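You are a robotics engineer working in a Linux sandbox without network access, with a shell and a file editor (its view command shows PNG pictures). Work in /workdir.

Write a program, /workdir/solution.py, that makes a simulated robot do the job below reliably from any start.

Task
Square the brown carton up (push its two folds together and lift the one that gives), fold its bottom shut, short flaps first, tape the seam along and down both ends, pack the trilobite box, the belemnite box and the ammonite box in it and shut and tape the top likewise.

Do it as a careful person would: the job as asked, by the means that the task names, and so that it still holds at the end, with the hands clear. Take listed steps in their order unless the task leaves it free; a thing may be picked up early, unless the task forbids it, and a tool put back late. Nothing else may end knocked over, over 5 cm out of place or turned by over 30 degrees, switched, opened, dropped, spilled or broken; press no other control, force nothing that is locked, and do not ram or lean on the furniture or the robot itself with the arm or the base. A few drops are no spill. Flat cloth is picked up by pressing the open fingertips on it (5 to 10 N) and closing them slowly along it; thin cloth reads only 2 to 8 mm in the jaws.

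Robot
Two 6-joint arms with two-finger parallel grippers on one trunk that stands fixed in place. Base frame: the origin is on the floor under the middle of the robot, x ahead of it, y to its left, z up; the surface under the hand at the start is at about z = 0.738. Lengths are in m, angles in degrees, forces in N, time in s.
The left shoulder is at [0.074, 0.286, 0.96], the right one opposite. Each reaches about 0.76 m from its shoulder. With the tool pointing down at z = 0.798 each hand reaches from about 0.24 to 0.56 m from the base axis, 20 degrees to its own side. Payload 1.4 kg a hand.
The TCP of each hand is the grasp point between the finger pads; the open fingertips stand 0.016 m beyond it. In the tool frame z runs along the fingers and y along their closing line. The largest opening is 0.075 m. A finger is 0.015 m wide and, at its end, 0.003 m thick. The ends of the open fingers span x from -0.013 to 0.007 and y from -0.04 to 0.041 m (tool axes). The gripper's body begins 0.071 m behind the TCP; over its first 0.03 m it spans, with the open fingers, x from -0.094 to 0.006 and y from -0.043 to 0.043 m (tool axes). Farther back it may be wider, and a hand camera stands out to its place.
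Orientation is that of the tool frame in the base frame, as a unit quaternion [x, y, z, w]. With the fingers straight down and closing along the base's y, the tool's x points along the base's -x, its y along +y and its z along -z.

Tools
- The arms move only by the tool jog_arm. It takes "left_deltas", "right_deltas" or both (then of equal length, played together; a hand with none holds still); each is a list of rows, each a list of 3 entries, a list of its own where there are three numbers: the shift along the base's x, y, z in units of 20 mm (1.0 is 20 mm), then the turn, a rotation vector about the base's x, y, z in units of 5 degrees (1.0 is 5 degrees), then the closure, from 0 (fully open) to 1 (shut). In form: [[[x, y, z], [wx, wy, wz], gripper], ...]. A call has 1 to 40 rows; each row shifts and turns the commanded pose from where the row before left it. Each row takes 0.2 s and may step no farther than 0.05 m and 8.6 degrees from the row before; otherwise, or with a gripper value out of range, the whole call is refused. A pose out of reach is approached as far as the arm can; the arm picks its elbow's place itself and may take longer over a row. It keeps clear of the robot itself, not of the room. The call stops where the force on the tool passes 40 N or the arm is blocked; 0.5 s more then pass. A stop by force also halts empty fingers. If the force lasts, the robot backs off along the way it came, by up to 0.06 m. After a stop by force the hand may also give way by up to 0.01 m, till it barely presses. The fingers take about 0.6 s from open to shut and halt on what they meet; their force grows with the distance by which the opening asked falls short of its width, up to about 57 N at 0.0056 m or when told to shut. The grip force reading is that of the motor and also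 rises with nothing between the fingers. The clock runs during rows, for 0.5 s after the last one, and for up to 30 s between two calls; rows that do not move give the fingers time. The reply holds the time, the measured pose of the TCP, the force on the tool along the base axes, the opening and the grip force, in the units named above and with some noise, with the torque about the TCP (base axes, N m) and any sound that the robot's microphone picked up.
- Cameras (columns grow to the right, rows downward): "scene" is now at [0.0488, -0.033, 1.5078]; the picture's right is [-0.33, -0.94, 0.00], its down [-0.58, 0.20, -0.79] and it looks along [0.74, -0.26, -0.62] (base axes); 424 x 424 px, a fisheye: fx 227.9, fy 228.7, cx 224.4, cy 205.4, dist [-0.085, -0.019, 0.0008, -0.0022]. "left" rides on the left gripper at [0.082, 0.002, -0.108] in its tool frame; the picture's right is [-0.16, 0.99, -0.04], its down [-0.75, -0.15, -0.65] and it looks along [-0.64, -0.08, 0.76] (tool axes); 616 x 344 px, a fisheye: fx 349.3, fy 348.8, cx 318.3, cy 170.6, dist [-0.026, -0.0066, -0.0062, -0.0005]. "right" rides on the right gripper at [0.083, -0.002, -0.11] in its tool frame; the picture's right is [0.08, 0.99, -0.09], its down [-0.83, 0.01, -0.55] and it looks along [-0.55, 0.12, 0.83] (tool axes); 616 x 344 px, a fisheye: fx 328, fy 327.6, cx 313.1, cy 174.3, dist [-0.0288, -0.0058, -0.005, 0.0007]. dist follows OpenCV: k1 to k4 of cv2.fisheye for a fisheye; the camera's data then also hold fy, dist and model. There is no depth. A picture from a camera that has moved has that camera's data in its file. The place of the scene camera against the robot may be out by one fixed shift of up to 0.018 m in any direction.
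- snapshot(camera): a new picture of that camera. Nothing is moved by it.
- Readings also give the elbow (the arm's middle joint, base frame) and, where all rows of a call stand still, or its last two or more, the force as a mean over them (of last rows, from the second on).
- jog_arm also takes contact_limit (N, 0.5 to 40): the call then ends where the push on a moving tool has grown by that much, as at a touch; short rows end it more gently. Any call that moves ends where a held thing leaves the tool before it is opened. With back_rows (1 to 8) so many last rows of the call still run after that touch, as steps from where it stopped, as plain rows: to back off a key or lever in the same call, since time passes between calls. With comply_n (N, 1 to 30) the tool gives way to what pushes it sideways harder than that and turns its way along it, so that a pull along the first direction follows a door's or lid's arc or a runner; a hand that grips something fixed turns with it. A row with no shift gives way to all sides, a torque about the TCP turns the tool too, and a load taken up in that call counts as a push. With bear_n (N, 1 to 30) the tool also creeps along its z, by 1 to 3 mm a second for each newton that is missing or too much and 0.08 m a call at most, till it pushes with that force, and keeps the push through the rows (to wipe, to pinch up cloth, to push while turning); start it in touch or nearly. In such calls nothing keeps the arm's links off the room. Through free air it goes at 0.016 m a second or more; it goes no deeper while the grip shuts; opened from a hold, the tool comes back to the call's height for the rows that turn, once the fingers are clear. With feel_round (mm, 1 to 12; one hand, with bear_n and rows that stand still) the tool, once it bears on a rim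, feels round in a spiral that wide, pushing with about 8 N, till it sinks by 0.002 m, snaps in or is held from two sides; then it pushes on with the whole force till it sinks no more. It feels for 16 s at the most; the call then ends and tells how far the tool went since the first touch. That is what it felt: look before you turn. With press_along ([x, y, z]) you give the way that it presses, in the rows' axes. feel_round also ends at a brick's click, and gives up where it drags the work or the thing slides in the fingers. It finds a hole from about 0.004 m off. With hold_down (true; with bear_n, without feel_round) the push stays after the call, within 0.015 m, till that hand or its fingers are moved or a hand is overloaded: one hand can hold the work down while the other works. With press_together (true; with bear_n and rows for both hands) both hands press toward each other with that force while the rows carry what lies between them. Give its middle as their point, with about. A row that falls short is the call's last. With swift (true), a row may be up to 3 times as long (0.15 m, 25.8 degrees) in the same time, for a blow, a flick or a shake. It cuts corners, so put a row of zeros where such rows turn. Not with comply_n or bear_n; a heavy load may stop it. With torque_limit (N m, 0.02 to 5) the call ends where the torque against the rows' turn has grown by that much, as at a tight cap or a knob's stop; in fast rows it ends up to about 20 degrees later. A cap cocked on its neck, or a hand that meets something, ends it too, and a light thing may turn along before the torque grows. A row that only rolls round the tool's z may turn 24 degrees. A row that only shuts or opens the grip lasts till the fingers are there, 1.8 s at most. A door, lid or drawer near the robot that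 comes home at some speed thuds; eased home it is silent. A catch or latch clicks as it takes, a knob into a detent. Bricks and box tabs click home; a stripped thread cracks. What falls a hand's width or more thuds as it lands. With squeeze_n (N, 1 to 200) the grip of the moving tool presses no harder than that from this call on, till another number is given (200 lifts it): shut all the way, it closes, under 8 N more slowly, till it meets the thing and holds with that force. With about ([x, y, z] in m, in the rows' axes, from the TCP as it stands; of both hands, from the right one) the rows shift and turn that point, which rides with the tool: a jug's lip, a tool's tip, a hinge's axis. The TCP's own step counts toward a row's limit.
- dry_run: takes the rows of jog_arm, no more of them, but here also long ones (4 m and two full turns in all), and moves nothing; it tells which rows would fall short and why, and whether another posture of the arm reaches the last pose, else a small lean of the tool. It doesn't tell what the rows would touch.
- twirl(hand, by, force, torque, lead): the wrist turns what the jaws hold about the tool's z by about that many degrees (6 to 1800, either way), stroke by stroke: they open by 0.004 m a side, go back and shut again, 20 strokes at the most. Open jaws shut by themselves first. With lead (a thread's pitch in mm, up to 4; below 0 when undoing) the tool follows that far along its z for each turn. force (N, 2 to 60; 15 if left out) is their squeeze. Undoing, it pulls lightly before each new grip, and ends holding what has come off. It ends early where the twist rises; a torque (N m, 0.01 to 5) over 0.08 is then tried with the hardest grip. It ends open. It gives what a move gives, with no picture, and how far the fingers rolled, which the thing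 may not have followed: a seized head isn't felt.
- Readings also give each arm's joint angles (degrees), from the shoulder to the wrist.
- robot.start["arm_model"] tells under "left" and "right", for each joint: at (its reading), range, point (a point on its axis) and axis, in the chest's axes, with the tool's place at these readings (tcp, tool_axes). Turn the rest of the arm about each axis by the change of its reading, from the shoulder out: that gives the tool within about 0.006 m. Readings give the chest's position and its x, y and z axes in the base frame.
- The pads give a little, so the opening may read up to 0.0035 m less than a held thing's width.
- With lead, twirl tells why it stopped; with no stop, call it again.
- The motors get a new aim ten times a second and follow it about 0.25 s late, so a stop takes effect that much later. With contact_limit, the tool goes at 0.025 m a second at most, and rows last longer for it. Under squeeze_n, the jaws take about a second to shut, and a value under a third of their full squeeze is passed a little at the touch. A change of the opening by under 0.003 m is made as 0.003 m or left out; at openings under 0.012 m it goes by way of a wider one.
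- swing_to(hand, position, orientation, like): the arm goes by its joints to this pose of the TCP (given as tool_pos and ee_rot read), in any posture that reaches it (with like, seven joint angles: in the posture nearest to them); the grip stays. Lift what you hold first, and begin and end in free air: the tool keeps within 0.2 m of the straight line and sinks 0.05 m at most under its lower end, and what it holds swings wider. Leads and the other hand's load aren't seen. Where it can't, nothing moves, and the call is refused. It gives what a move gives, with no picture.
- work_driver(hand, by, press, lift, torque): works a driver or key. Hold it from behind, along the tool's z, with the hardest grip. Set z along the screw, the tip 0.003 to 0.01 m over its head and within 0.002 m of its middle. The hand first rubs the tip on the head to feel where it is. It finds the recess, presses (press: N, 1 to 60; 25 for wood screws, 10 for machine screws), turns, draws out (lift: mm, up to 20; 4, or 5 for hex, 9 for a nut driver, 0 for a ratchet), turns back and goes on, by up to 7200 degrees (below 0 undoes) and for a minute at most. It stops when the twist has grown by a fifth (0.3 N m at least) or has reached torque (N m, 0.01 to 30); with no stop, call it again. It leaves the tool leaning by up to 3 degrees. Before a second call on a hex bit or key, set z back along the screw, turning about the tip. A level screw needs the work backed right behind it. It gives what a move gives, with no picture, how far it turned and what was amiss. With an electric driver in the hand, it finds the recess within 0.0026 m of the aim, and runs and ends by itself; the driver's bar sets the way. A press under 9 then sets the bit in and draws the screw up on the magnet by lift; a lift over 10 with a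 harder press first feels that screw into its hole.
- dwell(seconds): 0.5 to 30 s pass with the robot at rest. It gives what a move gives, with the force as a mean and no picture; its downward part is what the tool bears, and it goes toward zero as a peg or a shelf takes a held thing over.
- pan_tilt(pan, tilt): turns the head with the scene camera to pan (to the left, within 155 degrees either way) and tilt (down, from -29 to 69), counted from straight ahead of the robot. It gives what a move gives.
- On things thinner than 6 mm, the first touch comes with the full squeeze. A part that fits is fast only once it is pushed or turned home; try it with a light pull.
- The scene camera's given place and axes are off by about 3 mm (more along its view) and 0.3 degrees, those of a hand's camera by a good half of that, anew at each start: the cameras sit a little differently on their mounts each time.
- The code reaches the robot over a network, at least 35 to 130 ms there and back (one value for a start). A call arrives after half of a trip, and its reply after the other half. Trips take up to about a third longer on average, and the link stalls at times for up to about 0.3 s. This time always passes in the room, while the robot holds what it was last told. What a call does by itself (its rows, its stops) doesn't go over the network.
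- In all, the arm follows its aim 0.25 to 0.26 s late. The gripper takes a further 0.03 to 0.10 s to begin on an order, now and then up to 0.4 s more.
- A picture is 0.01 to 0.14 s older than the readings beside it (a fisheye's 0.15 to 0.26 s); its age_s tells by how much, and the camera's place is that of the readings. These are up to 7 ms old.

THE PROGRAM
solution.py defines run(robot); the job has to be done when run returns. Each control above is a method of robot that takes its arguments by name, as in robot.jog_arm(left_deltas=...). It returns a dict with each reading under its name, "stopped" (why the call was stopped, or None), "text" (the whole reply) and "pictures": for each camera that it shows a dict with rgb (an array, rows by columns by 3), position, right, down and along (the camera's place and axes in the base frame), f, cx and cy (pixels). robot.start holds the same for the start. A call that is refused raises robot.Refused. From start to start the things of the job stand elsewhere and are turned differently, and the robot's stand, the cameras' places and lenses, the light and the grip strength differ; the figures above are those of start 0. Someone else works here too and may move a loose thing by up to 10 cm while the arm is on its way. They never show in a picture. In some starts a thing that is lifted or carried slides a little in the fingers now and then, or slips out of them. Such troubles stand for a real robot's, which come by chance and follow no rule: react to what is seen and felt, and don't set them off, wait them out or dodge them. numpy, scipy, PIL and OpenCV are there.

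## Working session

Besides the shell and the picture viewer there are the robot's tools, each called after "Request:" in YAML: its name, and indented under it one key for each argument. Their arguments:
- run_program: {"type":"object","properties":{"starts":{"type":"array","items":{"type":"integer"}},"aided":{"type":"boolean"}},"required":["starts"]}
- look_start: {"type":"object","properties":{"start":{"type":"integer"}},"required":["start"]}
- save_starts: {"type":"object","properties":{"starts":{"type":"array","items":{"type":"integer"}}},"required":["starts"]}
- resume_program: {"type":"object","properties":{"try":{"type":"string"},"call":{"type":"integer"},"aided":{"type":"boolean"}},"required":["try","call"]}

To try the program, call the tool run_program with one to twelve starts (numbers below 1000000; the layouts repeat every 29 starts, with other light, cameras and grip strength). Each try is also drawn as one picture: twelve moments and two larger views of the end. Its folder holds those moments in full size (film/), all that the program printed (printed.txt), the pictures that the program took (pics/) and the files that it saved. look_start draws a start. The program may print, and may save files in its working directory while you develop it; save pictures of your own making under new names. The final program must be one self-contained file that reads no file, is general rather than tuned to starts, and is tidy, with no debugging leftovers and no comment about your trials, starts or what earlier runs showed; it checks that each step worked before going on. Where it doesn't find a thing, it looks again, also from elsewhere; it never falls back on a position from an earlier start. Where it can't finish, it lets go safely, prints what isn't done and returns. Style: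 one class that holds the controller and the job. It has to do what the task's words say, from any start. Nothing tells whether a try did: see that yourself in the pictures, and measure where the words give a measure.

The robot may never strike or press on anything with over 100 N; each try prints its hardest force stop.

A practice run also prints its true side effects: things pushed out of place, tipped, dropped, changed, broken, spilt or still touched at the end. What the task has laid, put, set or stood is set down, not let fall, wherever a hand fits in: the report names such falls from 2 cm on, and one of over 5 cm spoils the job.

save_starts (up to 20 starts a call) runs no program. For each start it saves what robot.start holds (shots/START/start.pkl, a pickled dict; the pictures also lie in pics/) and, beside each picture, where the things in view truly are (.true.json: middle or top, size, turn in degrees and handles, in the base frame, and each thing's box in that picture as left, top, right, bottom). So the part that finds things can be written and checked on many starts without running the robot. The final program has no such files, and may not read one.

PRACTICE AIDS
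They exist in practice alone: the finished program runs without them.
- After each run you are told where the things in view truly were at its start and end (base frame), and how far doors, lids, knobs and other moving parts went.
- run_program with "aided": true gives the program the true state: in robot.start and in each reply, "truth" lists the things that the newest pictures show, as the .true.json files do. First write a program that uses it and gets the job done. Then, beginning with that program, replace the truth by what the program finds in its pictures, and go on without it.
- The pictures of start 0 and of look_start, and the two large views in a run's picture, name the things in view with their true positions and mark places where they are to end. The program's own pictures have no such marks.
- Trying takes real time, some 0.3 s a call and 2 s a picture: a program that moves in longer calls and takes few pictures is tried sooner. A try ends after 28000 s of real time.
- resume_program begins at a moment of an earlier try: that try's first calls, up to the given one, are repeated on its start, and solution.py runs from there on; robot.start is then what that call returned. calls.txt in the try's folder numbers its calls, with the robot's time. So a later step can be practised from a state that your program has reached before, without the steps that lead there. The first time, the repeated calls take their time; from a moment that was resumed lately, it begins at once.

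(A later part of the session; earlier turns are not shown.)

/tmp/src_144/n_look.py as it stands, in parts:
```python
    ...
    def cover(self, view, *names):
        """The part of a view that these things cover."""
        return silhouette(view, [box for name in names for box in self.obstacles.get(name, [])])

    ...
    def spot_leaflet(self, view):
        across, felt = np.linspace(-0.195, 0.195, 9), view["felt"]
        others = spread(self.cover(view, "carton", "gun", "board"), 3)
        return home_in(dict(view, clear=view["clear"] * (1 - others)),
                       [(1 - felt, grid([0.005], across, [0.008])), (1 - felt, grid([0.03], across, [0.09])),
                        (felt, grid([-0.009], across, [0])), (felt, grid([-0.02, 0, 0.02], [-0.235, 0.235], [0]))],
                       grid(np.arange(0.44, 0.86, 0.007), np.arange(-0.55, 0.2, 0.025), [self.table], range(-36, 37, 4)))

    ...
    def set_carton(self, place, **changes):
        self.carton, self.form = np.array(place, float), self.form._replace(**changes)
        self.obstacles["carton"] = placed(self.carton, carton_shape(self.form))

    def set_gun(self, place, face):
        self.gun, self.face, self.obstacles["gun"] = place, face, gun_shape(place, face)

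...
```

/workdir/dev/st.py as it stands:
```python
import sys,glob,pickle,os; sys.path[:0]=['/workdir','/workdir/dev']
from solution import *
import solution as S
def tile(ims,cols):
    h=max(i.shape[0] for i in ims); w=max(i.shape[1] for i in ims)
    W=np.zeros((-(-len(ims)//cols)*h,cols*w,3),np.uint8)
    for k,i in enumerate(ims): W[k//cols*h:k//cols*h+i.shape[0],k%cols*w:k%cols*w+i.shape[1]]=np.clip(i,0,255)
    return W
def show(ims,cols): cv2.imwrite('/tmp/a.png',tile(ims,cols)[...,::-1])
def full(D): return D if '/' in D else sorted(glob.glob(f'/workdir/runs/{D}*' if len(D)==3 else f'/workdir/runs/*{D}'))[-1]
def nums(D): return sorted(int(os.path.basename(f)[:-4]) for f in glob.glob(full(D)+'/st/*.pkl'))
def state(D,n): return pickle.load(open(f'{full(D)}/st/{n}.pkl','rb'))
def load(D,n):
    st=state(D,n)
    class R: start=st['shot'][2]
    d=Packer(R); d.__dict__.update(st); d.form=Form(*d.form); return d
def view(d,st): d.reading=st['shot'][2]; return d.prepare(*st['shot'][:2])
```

View /tmp/a.png

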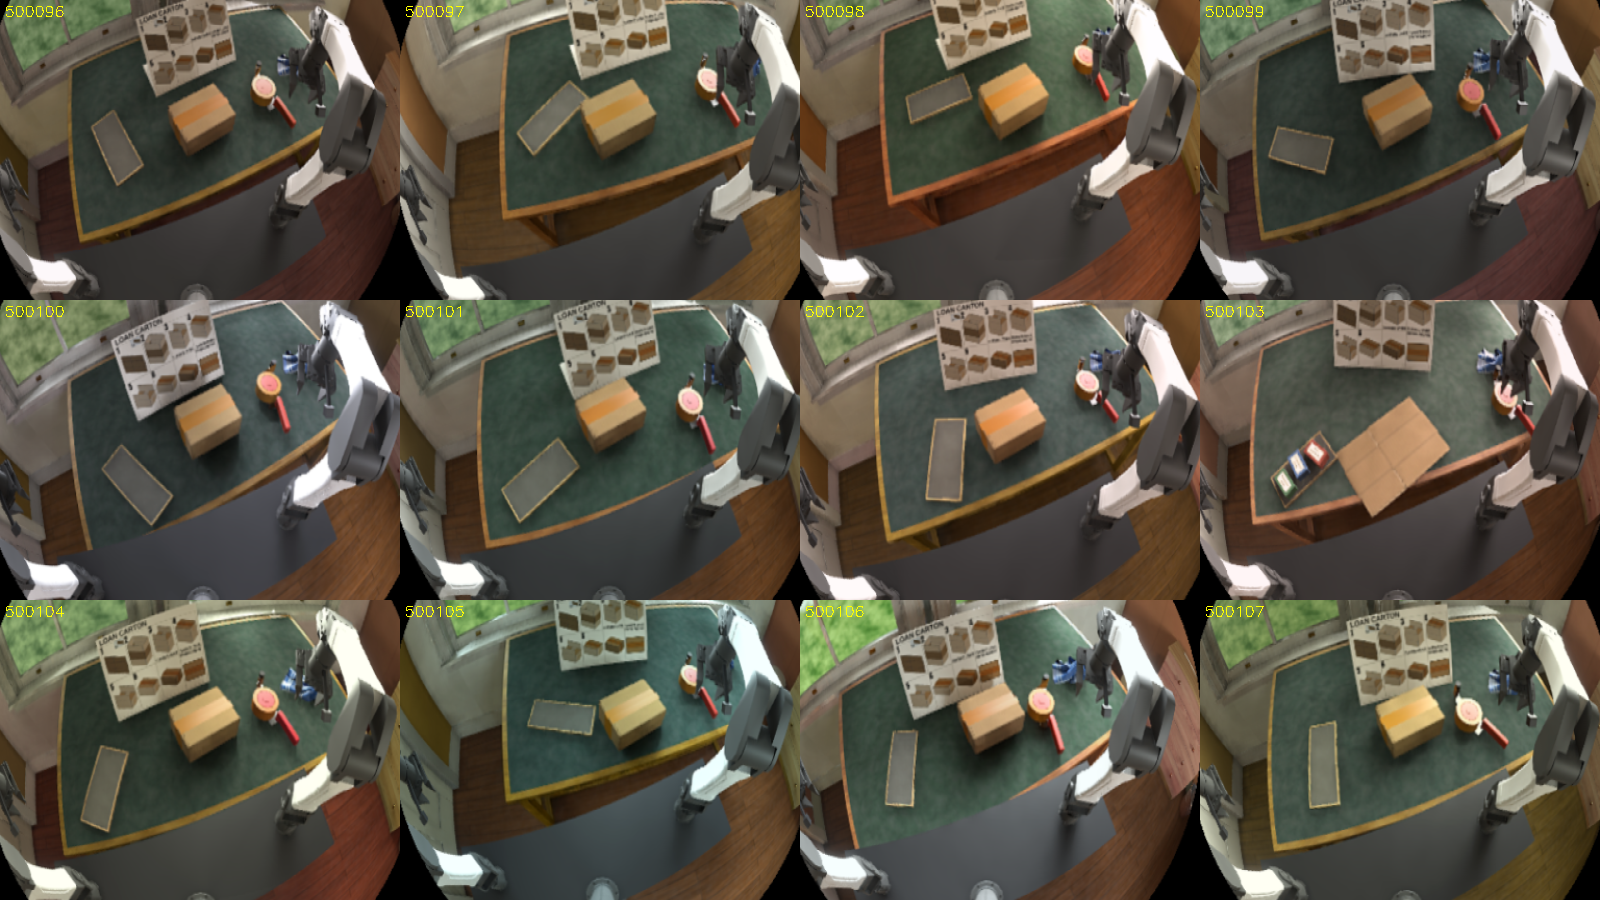

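```bash
cd /workdir; dev/lr 144_start500103 0 62 | grep -vE "travel<rest" | cut -c1-170 | head -64; grep -n "leaflet" src/*.py | cut -c1-170
```

```text
== 0 finding the things call 0
4 t12 travel<survey l [346,-100,870] e[-4,1,-2] w75 
7 t16 travel<survey l [362,-147,913] e[1,-2,4] w75 
10 t20 travel<survey l [241,-104,939] e[-5,1,-1] w75 
13 t26 travel<survey l [392,-123,903] e[-2,3,2] w75 
17 t36 travel<survey r [316,-365,945] e[-3,2,-4] w75 
20 t41 travel<survey r [316,-225,888] e[-2,2,2] w75 
23 t48 travel<survey r [272,-345,941] e[-4,1,1] w75 
26 t54 travel<survey r [365,-144,869] e[-2,-2,-3] w75 
== 1 making room call 30
! choose_spot [460,-120,730,10] 
! flat_place [550,-140,730,-5] 0.6s
! plan_carry ([-62,-18,-5,-36,0,0] [348,-643,730,10] 0.672) 
31 t68 travel<check_gun r [317,-474,836] e[-6,4,-6] w68 
 note hub [0.416,-0.492,0.73,-8.7] 0.9178149
34 t71 travel<take_gun r [361,-498,807] e[-3,3,-5] w68 
35 t72 take_gun<move_gun r [345,-494,749] e[-7,6,-5] w68 
38 t75 jaws<pick_up r [357,-502,756] e[5,-2,2] w22 NEAR {'r:gun': -28}
39 t77 grip_gun<take_gun r [368,-503,784] e[4,-2,2] w22 NEAR {'r:leaflet': -84}
40 t80 travel<put_down r [299,-672,782] e[-3,-3,0] w22 NEAR {'r:leaflet': -68}
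41 t81 put_down<put_gun r [291,-675,758] e[1,-4,4] w22 
42 t82 let_go<put_down r [305,-674,747] e[3,-5,5] w22 
43 t83 jaws<let_go r [299,-668,741] e[-3,1,-1] w66 
44 t85 put_down<put_gun r [303,-677,834] e[1,-8,2] w66 
45 t86 travel<check_gun r [252,-660,840] e[-1,0,-2] w66 
 note hub [0.348,-0.651,0.73,10.95] 0.98179615
== 2 squaring the carton up call 48
! flat_place [550,-140,730,-5] 1.0s
50 t91 travel<draw_in r [251,-657,840] e[-2,3,-3] 
51 t97 travel<draw_in r [396,-241,768] e[-8,0,-3] 
52 t100 draw_in r [391,-203,780] e[2,-5,-1] 
 seen [395,-211] 19 moved 9 q0.96 
56 t110 travel<draw_in r [387,-209,770] e[-8,2,-1] 
57 t113 draw_in r [381,-173,779] e[0,-4,-1] 
 seen [391,-188] 18 moved 16 q0.96 
61 t120 travel<draw_in l [280,456,988] e[-1,1,-2] 
62 t125 travel<draw_in l [387,-189,775] e[-4,-1,5] 
src/n_look.py:122:    def spot_leaflet(self, view):
src/n_look.py:140:        known = spread(self.cover(view, "carton", "gun", "leaflet", "board", *self.boxes), 11)
src/n_look.py:248:        self.obstacles["leaflet"] = placed(self.spot_leaflet(view)[0], LEAFLET)
```

```bash
cd /workdir; sed -n 1,60p src/n_look.py; sed -n 122,149p src/n_look.py; sed -n 224,275p src/n_look.py; grep -n "^LEAFLET" -A3 src/b_shapes.py; sed -n 86,112p src/c_sight.py
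```

```text
    # ------------------------------------------------------------------ sight

    def look(self, camera="scene"):
        if camera in SIDE:
            self.call("dwell", seconds=0.6)
        return self.prepare(camera, self.call("snapshot", camera=camera)["pictures"][camera])

    def prepare(self, camera, picture):
        """A view from where the camera truly is, in which the arms are marked."""
        view = dict(view_of(picture), camera=camera)
        if camera == "scene":
            view["mount"] = view["position"]
        else:
            p, axes = np.array(self.reading[camera + "_tool_pos"]), from_quaternion(self.reading[camera + "_ee_rot"])
            view["mount"], view["joints"] = ((view["position"] - p) @ axes, axes.T @ view["axes"]), self.joints(camera)
        self.set_camera(view)
        clear = 1 - silhouette(view, [(STAND[0] + y * Y, STAND[1], STAND[2] * [1, 0.1, 1])
                                      for y in np.arange(-0.42, 0.43, 0.07) if camera == "scene"])
        for hand in SIDE:
            centres, radii = self.balls(hand, *self.pose(hand), self.width(hand))
            limbs = np.linspace(centres[-1], [centres[-5], shoulder(hand) - 0.06 * Z], 12).reshape(-1, 3)
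            centres, radii = np.vstack([centres, limbs]), np.r_[radii, [0.038] * 24] + (0.005 if hand == camera else 0.012)
            ahead = (centres - view["position"]) @ view["axes"]
            for pixel, radius, q in zip(project(view, centres), radii, ahead):
                if q[2] > radius:
                    cv2.circle(clear, (int(pixel[0]), int(pixel[1])),
                               int(view["focus"][0] * radius / np.linalg.norm(q)) + 1, 0, -1)
        view["clear"] = clear * (cv2.blur(view["rgb"].max(-1), (5, 5)) > 14)
        classify(view, self.table, self.brown, self.green)
        return view

    def set_camera(self, view):
        if view["camera"] == "scene":
            view["position"] = view["mount"] + self.sight
        else:
            p, axes = self.true_pose(view["camera"], view["joints"])
            view["position"], view["axes"] = p + axes @ (view["mount"][0] + self.bracket[view["camera"]]), axes @ view["mount"][1]
        return view

    def places(self, step=0.02, turns=range(0, 360, 15), near=None, reach=0.13):
        """Places to search: all over the table, or near one."""
        low, high = ([0.2, -0.85], [0.72, 0.42]) if near is None else (near[:2] - reach, near[:2] + reach)
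        return grid(np.arange(low[0], high[0], step), np.arange(low[1], high[1], step), [self.table], turns)

    def table_top(self, view):
        """A map of how far the felt reaches, also under the things."""
        felt = sample(view["felt"] * view["clear"], project(view, MAP + self.table * Z)) > 0.5
        felt = cv2.medianBlur(felt.astype(np.uint8), 13)
        return cv2.fillConvexPoly(felt, cv2.convexHull(cv2.findNonZero(felt)), 1)

    def on_table(self, view, places):
        return places[on_map(cv2.erode(self.table_top(view), np.ones((13, 13))), places) > 0.5]

    def cover(self, view, *names):
        """The part of a view that these things cover."""
        return silhouette(view, [box for name in names for box in self.obstacles.get(name, [])])

    def spot_flat(self, view):
        """The place of the flat carton's middle, and how well it matches."""
    def spot_leaflet(self, view):
        across, felt = np.linspace(-0.195, 0.195, 9), view["felt"]
        others = spread(self.cover(view, "carton", "gun", "board"), 3)
        return home_in(dict(view, clear=view["clear"] * (1 - others)),
                       [(1 - felt, grid([0.005], across, [0.008])), (1 - felt, grid([0.03], across, [0.09])),
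                        (felt, grid([-0.009], across, [0])), (felt, grid([-0.02, 0, 0.02], [-0.235, 0.235], [0]))],
                       grid(np.arange(0.44, 0.86, 0.007), np.arange(-0.55, 0.2, 0.025), [self.table], range(-36, 37, 4)))

    def spot_board(self, view):
        lids = np.array(list(self.boxes.values()))[:, :2]
        start = np.r_[lids.mean(0), self.table, heading(np.linalg.svd(lids - lids.mean(0))[2][1])]
        others = self.cover(view, "carton", *self.boxes)
        return home_in(dict(view, clear=view["clear"] * (1 - others)),
                       [(1 - view["felt"], border(0.055, 0.133, 0.01)), (view["felt"], border(0.074, 0.152))],
                       self.places(0.006, start[3] + np.arange(-15, 16, 3), start, 0.02))[0]

    def spot_clutter(self, view):
        """Boxes around what else lies there with felt all round it."""
        known = spread(self.cover(view, "carton", "gun", "leaflet", "board", *self.boxes), 11)
        other = sample((1 - view["felt"]) * view["clear"] * (1 - known), project(view, MAP + (self.table + 0.02) * Z)) > 0.6
        other = cv2.morphologyEx(cv2.medianBlur(other * self.table_top(view), 5), cv2.MORPH_OPEN, np.ones((9, 9)))
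        boxes = []
        for contour in cv2.findContours(other.T.copy(), cv2.RETR_EXTERNAL, cv2.CHAIN_APPROX_NONE)[0]:
            middle, size, turn = cv2.minAreaRect(contour)
            place, half = np.r_[MAP[0, 0, :2] + np.array(middle) * CELL, self.table + 0.02, turn], np.array(size) * CELL / 2
            if sample(view["felt"], project(view, at(place, border(*half + 0.015)))).mean() > 0.7 and half.max() < 0.2:
                boxes += placed(place, [(TCP, np.eye(3), np.r_[half, 0.02])])
        return boxes
            fixes = [(view, resect(self.set_camera(view), place, trace(view, place + (guess * spreads)[:4], reach)))
                     for view in views]
            fixes = [(view, *fix) for view, fix in fixes if fix]
            guess = least_squares(misfit, guess, loss="soft_l1", f_scale=2.5, max_nfev=8, ftol=1e-3).x
        fair = np.abs(misfit(guess)[len(guess):]).reshape(-1, 6).max(1) < 6
        cameras = [fix[0]["camera"] for fix, fits in zip(fixes, fair) if fits]
        self.table, self.aim = self.carton[2], {hand: (*self.pose(hand), TCP, TIP) for hand in SIDE}
        return "scene" in cameras and min(map(cameras.count, SIDE)) > 2

    def take_stock(self, view):
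        """Note where the things and the free felt are; False if something isn't seen."""
        place, score = self.spot_flat(view)
        gun, gun_score = self.spot_gun(view)
        boxes = self.spot_boxes(view, np.array([0.45, 0.0, self.table + BOARD_HEIGHT + BOX_HEIGHT]), 0.45, 0.0015)
        if score < 0 or gun_score < 0.4 or len(boxes) < len(SPECIMENS):
            return False
        red, self.light, blue = np.median(sample(view["tint"], project(view, at(place, border(0.08, 0.12)))), 0)
        self.brown, self.green = red - blue, view["green"]
        classify(view, self.table, self.brown, self.green)
        self.set_carton(place)
        self.set_gun(gun, 1)
        for name, lid in boxes.items():
            self.set_box(name, lid)
        self.obstacles.update(table=placed([0, 0, self.table, 0], TABLE), board=placed(self.spot_board(view), BOARD))
        self.obstacles["leaflet"] = placed(self.spot_leaflet(view)[0], LEAFLET)
        self.obstacles["clutter"] = self.spot_clutter(view)
        movable = spread(silhouette(view, self.obstacles["carton"] + self.obstacles["gun"]
                                    + placed(gun, [([0.11, -0.03, 0.03], np.eye(3), [0.045, 0.03, 0.03])])), 7)
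        self.backdrop = spread((view["card"] > 0.3) * (1 - movable), 7)
        pixels = np.indices(movable.shape)[::-1].transpose(1, 2, 0)
        fixed = ((view["felt"] < 0.2) * view["clear"] * (1 - movable)
                 + (on_map(self.table_top(view), ground(view, pixels, self.table)) < 1))
        self.bare = 1 - spread(cv2.medianBlur((fixed > 0).astype(np.uint8), 3), 3)
        felt = sample(np.maximum(view["felt"] * view["clear"], movable), project(view, MAP + self.table * Z)) > 0.2
        felt = cv2.medianBlur(felt.astype(np.uint8), 5)
        self.felt = (cv2.distanceTransform(felt, cv2.DIST_L2, 5) - cv2.distanceTransform(1 - felt, cv2.DIST_L2, 5)) * CELL
        return True

    def survey(self):
        """Find the things, and tie both arms and the scene camera to the flat carton."""
        for more, (pan, tilt) in enumerate(((-20, 58), (-10, 62), (-30, 54), (-15, 50))):
            self.rest(*SIDE, out=80 + 4 * more)
            self.call("pan_tilt", pan=pan, tilt=tilt)
            views = [self.look()]
            if not self.take_stock(views[0]):
                continue
            place = self.carton
            for hand in SIDE:
                for pose in self.vantages(hand, place[:3], 4 + more):
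                    self.travel({hand: pose}, TCP)
                    views.append(self.look(hand))
                self.rest(hand)
24:LEAFLET = [(np.array([0.1, 0, 0.095]), rot("y", 18), np.array([0.065, 0.21, 0.15]))]
25-BOARD = [(0.007 * Z, np.eye(3), np.array([0.062, 0.14, 0.007]))]
26-TABLE = [(np.array([0.65, -0.2, -0.05]), np.eye(3), np.array([0.5, 1, 0.05]))]
27-# A box's place is the middle of its lid.
def search(view, probes, places):
    """The place at which the probes (an image and points of the thing, each) read most, and its score, 1 at best."""
    readings = [sample(np.dstack([(2 * image - 1) * view["clear"], view["clear"]]), project(view, at_all(places, points))).mean(1)
                for image, points in probes]
    readings = np.array([reading[:, 0] / (0.15 + 0.85 * reading[:, 1]) for reading in readings])
    scores = (readings.mean(0) + readings.min(0)) / 2
    return places[scores.argmax()], scores.max()


def home_in(view, probes, places):
    for step in (0.008, 0.003, 0.001):
        place, score = search(view, probes, places)
        places = place + grid(*[np.arange(-2, 3) * step] * 2, [0], np.arange(-2, 3) * step * 400)
    return search(view, probes, places)


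def fit(view, weights, shape, start, steps):
    """The parameters whose shape covers most weight, and the share that this is of all the weight around it."""
    cols, rows, width, height = cv2.boundingRect(spread(silhouette(view, shape(start)), 81).astype(np.uint8))
    if not width:
        return start, 0.0
    window = cv2.resize(weights[rows:rows + height, cols:cols + width].astype(np.float32), None, fx=3, fy=3)

    def covered(parameters):
        return window[silhouette(view, shape(parameters), (cols, rows), 3, window.shape) > 0]

    best, moves = np.array(start, float), np.diag(steps)[np.nonzero(steps)]
```

```bash
cd /workdir; cat > /tmp/c7.py <<'EOF'
from st import *
np.set_printoptions(suppress=True,precision=3)
D='144_start500103'; I=[]
d=load(D,48); st=state(D,30); v=view(d,st); v['position']=v['mount']+d.sight
d.set_carton(state(D,30)['carton']); d.set_gun(state(D,30)['gun'],1)
print(d.obstacles['leaflet'][0][0], d.spot_leaflet(v))
im=v['rgb'].astype(np.uint8).copy()
for k,c in (('leaflet',(255,0,0)),('clutter',(0,0,255))):
    cs=cv2.findContours(d.cover(v,k).astype(np.uint8),0,1)[0]; cv2.drawContours(im,cs,-1,c,1)
I=[cv2.resize(x,None,fx=1.8,fy=1.8) for x in (im,np.dstack([v['felt']*255,v['felt']*255,v['clear']*255]))]
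show(I,2)
EOF
dev/py /tmp/c7.py
```

```text
[ 0.546 -0.503  0.825] (array([ 0.446, -0.544,  0.73 , 41.6  ]), np.float32(0.30683398))
```

View /tmp/a.png

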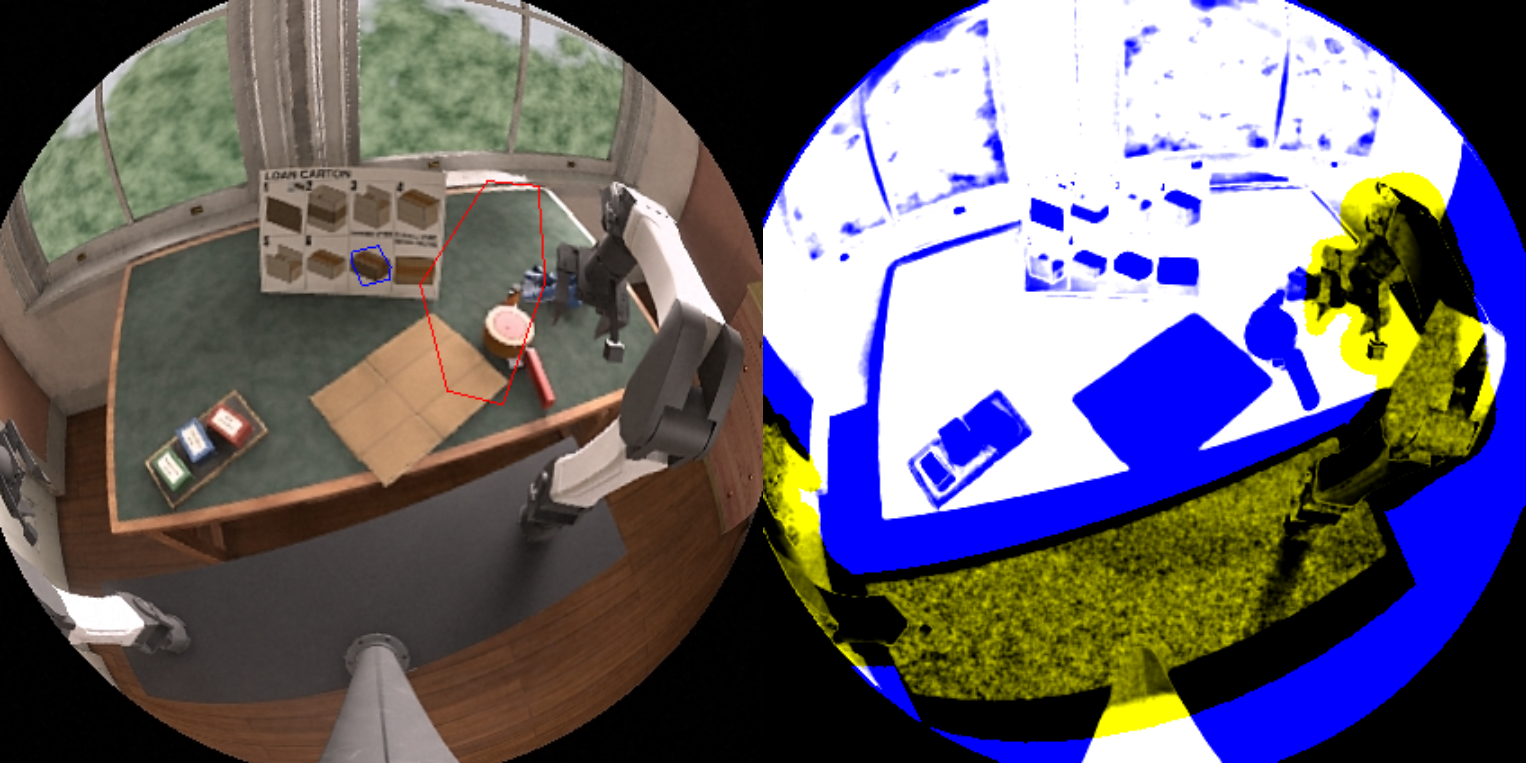

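```bash
cd /workdir && cat src/c_sight.py
```

```text
# Pictures. A view is a picture with its camera's place, axes and lens.
def view_of(picture):
    u, _, v = np.linalg.svd(np.array([picture[key] for key in ("right", "down", "along")], float).T)
    return {"rgb": np.asarray(picture["rgb"], np.float32), "position": np.array(picture["position"], float),
            "axes": u @ v, "focus": np.array([picture["f"], picture["fy"]]),
            "middle": np.array([picture["cx"], picture["cy"]]), "lens": np.r_[picture["dist"][::-1], 1]}


def project(view, points):
    q = (points - view["position"]) @ view["axes"]
    radius = np.hypot(q[..., 0], q[..., 1]) + 1e-9
    angle = np.arctan2(radius, q[..., 2])
    bent = angle * np.polyval(view["lens"], np.minimum(angle, 1.2) ** 2)
    return q[..., :2] * (bent / radius)[..., None] * view["focus"] + view["middle"]


def ground(view, pixels, z):
    """Where the rays through these pixels reach the height z."""
    m = (pixels - view["middle"]) / view["focus"]
    angle = bent = np.linalg.norm(m, axis=-1, keepdims=True) + 1e-9
    for _ in range(8):
        angle = bent / np.polyval(view["lens"], np.minimum(angle, 1.2) ** 2)
    rays = np.concatenate([m * np.sin(angle) / bent, np.cos(angle)], -1) @ view["axes"].T
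    return view["position"] + rays * ((z - view["position"][2]) / rays[..., 2])[..., None]


def sample(image, pixels):
    """An image's values at these pixels; 0 outside it."""
    flat = pixels.reshape(-1, 2).astype(np.float32)
    rows = np.resize(flat, (len(flat) // 512 + 1, 512, 2))
    values = cv2.remap(image.astype(np.float32), rows, None, cv2.INTER_LINEAR)
    return values.reshape(-1, *image.shape[2:])[:len(flat)].reshape(pixels.shape[:-1] + image.shape[2:])


def on_map(image, points):
    return sample(image, (points[..., 1::-1] - MAP[0, 0, 1::-1]) / CELL)


def spread(image, size):
    return cv2.dilate(image.astype(np.float32), cv2.getStructuringElement(cv2.MORPH_ELLIPSE, (size, size)))


def ramp(value, low, high):
    return np.clip((value - low) / (high - low), 0, 1)


def silhouette(view, boxes, corner=0, zoom=1, shape=None):
    mask = np.zeros(shape or view["rgb"].shape[:2], np.uint8)
    for outline in project(view,
                           np.array([centre + (CORNERS * half) @ axes.T for centre, axes, half in boxes]).reshape(-1, 8, 3)):
        hull = cv2.convexHull(np.round(((outline - corner + 0.5) * zoom - 0.5) * 16).astype(np.int32))
        cv2.fillConvexPoly(mask, hull, 1, cv2.LINE_8, 4)
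    return mask


def classify(view, table, brown, felt):
    """Add to a view how much each pixel looks like felt, card, red plastic or glare, from 0 to 1."""
    rgb = view["rgb"] + 8
    spots = project(view, grid(np.arange(0.25, 0.62, 0.01), np.arange(-0.7, 0.3, 0.01), [table]))
    colours = sample(np.log(cv2.blur(rgb, (3, 3))), np.vstack([view["middle"], spots[sample(view["clear"], spots) > 0.99]]))
    if felt is None:
        redness = colours @ [1.2, -1, 0]
        felt = np.median(colours[redness <= np.percentile(redness, 25)], 0)
    for _ in range(3):
        off = colours - felt
        felt = np.median([felt, *colours[(np.ptp(off, axis=1) < 0.12) & (np.abs(off.mean(1)) < 0.4)]], 0)
    tint = np.log(cv2.GaussianBlur(rgb, (0, 0), 0.6)) - felt
    warmth = rgb[..., 0] - 1.2 * np.exp(felt[0] - felt[2]) * rgb[..., 2]
    view["green"], view["tint"], off = felt, tint, tint
    for _ in range(4):
        view["felt"] = ramp(np.linalg.norm(np.diff(off), axis=-1), 0.2, 0.1) * ramp(np.abs(off.mean(-1)), 0.7, 0.45)
        weight = (view["felt"] * view["clear"])[..., None] * np.ones(3, np.float32)
        off = tint - cv2.blur(tint * weight, (31, 31)) / (cv2.blur(weight, (31, 31)) + 0.1)
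    view["card"] = spread(ramp(tint[..., 0] - tint[..., 2], 0.6 * brown, 0.75 * brown),
                          3) * ramp(warmth / np.maximum(spread(warmth, 3), 5), 0.15, 0.85)
    view["red"] = ramp(np.log(rgb[..., 0] * rgb[..., 1:].min(-1) / rgb[..., 1] ** 2), 0.08, 0.24)
    view["glare"] = ramp(rgb.min(-1), 195, 225)


def paint(tint, name):
    """How much each pixel has the colour of a box, from 0 to 1."""
    mix, *limits = PAINTS[name]
    return ramp(cv2.GaussianBlur(tint @ mix, (0, 0), 1), *limits)


def search(view, probes, places):
    """The place at which the probes (an image and points of the thing, each) read most, and its score, 1 at best."""
    readings = [sample(np.dstack([(2 * image - 1) * view["clear"], view["clear"]]), project(view, at_all(places, points))).mean(1)
                for image, points in probes]
    readings = np.array([reading[:, 0] / (0.15 + 0.85 * reading[:, 1]) for reading in readings])
    scores = (readings.mean(0) + readings.min(0)) / 2
    return places[scores.argmax()], scores.max()


def home_in(view, probes, places):
    for step in (0.008, 0.003, 0.001):
        place, score = search(view, probes, places)
        places = place + grid(*[np.arange(-2, 3) * step] * 2, [0], np.arange(-2, 3) * step * 400)
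    return search(view, probes, places)


def fit(view, weights, shape, start, steps):
    """The parameters whose shape covers most weight, and the share that this is of all the weight around it."""
    cols, rows, width, height = cv2.boundingRect(spread(silhouette(view, shape(start)), 81).astype(np.uint8))
    if not width:
        return start, 0.0
    window = cv2.resize(weights[rows:rows + height, cols:cols + width].astype(np.float32), None, fx=3, fy=3)

    def covered(parameters):
        return window[silhouette(view, shape(parameters), (cols, rows), 3, window.shape) > 0]

    best, moves = np.array(start, float), np.diag(steps)[np.nonzero(steps)]
    most = covered(best).sum()
    for scale in 0.5 ** np.arange(6):
        for _ in range(8):
            before = most
            for move in np.vstack([moves, -moves]) * scale:
                gain = covered(best + move).sum()
                if gain > most:
                    best, most = best + move, gain
            if most == before:
                break
    return best, most / (window[window > 0].sum() + 500)


def trace(view, near, reach):
    """The place, near this one, where the flat carton's outline best follows steps from bright to dark."""
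    points, normals = flat_outline()
    light = np.dstack([np.log(cv2.blur(view["rgb"][..., 0] + 8, (3, 3))), view["clear"]])
    for step in (0.008, 0.0035):
        span, reach = np.arange(-reach, reach + 0.001, step), 0.0105
        places = near + grid(span, span, [0], np.arange(-2, 3) * step * 300)
        inner, outer = (sample(light, project(view, at_all(places, points + side * normals))) for side in (-step, step))
        near = least(places, (inner[..., 1] * outer[..., 1] * (0.3 - ramp(inner[..., 0] - outer[..., 0], 0.1, 0.6))).sum(1))
    return near


def edge_pixels(view, points, normals, reach):
    """Where a bright face gives way to dark near these points of its outline, the way out there, and which show it."""
    pixels = project(view, points)
    out = unit(project(view, points + 0.002 * normals) - pixels)
    offsets = np.arange(-reach - 4, reach + 4.1, 0.5)
    lines = pixels[:, None] + offsets[:, None] * out[:, None]
    light, clear = sample(cv2.GaussianBlur(view["rgb"][..., 0], (0, 0), 0.6), lines), sample(view["clear"], lines)
    light = np.maximum(light, 0.55 * light[:, :4].mean(1, keepdims=True))
    drop = (light[:, 4:-12] - light[:, 12:-4]) * clear[:, 14:-2] * np.linspace(1, 0.5, len(offsets) - 16)
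    around = drop.argmax(1)[:, None] + np.arange(2, 15)
    profile = np.take_along_axis(light, around, 1)
    slope = np.maximum(-np.diff(profile), 0) ** 2 + 1e-6
    found = pixels + out * ((offsets[around[:, 1:]] - 0.25) * slope).sum(1, keepdims=True) / slope.sum(1, keepdims=True)
    return found, out, (np.take_along_axis(clear, around, 1).min(1) > 0.99) & (profile[:, -1] < 0.7 * profile[:, 0])


def resect(view, place, shown):
    """The camera's pose from the flat carton that lies at a place and seems to lie at another, and how firmly that fixes it."""
    points, normals = flat_outline()
    points, normals, turn = at(place, points), normals @ frame(place)[1].T, rot("z", place[3] - shown[3])
    position, axes = place[:3] + turn @ (view["position"] - shown[:3]), turn @ view["axes"]

    def moved(by):
        return dict(view, position=position + by[:3] / 1000, axes=turn_by(by[3:6]) @ axes)

    def misfit(by):
        off = ((project(moved(by), points[seen]) - pixels[seen]) * out[seen]).sum(1) + by[6]
        return np.r_[by / [30, 30, 30, 5, 5, 5, 0.5], off / (1 + (4 * off / reach) ** 2) ** 0.4]

    change = np.zeros(7)
    for reach in (3, 2) if view["camera"] == "scene" else (14, 10, 6, 3, 2):
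        pixels, out, seen = edge_pixels(moved(change), points, normals, reach)
        result = least_squares(misfit, change, max_nfev=15)
        change = result.x
    if (np.abs(result.fun[7:]) < 0.5).sum() < max(35, 0.85 * seen.sum()):
        return None
    doubt = np.linalg.inv(result.jac.T @ result.jac)[:6, :6] + np.diag([1.2] * 3 + [0.25] * 3) ** 2
    return moved(change)["position"], moved(change)["axes"], np.linalg.inv(np.linalg.cholesky(doubt))


def labels(view, centre, reach, step):
    """The white labels that lie at the height of this centre and near it: each one's place and the tint of its frame."""
    span = np.arange(-reach, reach, step)
    pixels = project(view, centre + grid(span, span, [0])).reshape(len(span), -1, 2)
    light = sample(view["rgb"].min(-1), pixels)
    closing = np.ones((int(0.007 / step) | 1,) * 2)
    white = cv2.morphologyEx(light, cv2.MORPH_CLOSE, closing)
    white = cv2.morphologyEx(white, cv2.MORPH_OPEN, cv2.getStructuringElement(cv2.MORPH_ELLIPSE, (int(0.012 / step) | 1,) * 2))
    white = (white > 0.76 * spread(white, int(0.024 / step) | 1)) & (white > 90)
    found = []
    for contour in cv2.findContours(white.astype(np.uint8), cv2.RETR_LIST, cv2.CHAIN_APPROX_NONE)[0]:
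        m = cv2.moments(contour)
        if m["m00"] * step ** 2 < 0.0008:
            continue
        spreads, ways = np.linalg.eigh(np.array([[m["mu02"], m["mu11"]], [m["mu11"], m["mu20"]]]) / m["m00"])
        width, length = (np.sqrt(12 * spreads) + 1) * step
        if 0.045 < length < 0.08 and 1.3 < length / width < 2.6 and m["m00"] > 0.9 * 12 * np.sqrt(spreads.prod()):
            middle = centre + np.array([m["m01"], m["m10"], 0]) / m["m00"] * step - [reach, reach, 0]
            place = np.r_[middle, wrap(heading(ways[:, 1]), 180)]
            lid, label = (np.median(sample(view["rgb"] + 8, project(view, at(place, border(length / 2 + d, width / 2 + d)))), 0)
                          for d in (0.006, -0.005))
            found.append((place, np.log(lid / label) - np.log(lid / label).mean()))
    return found
```

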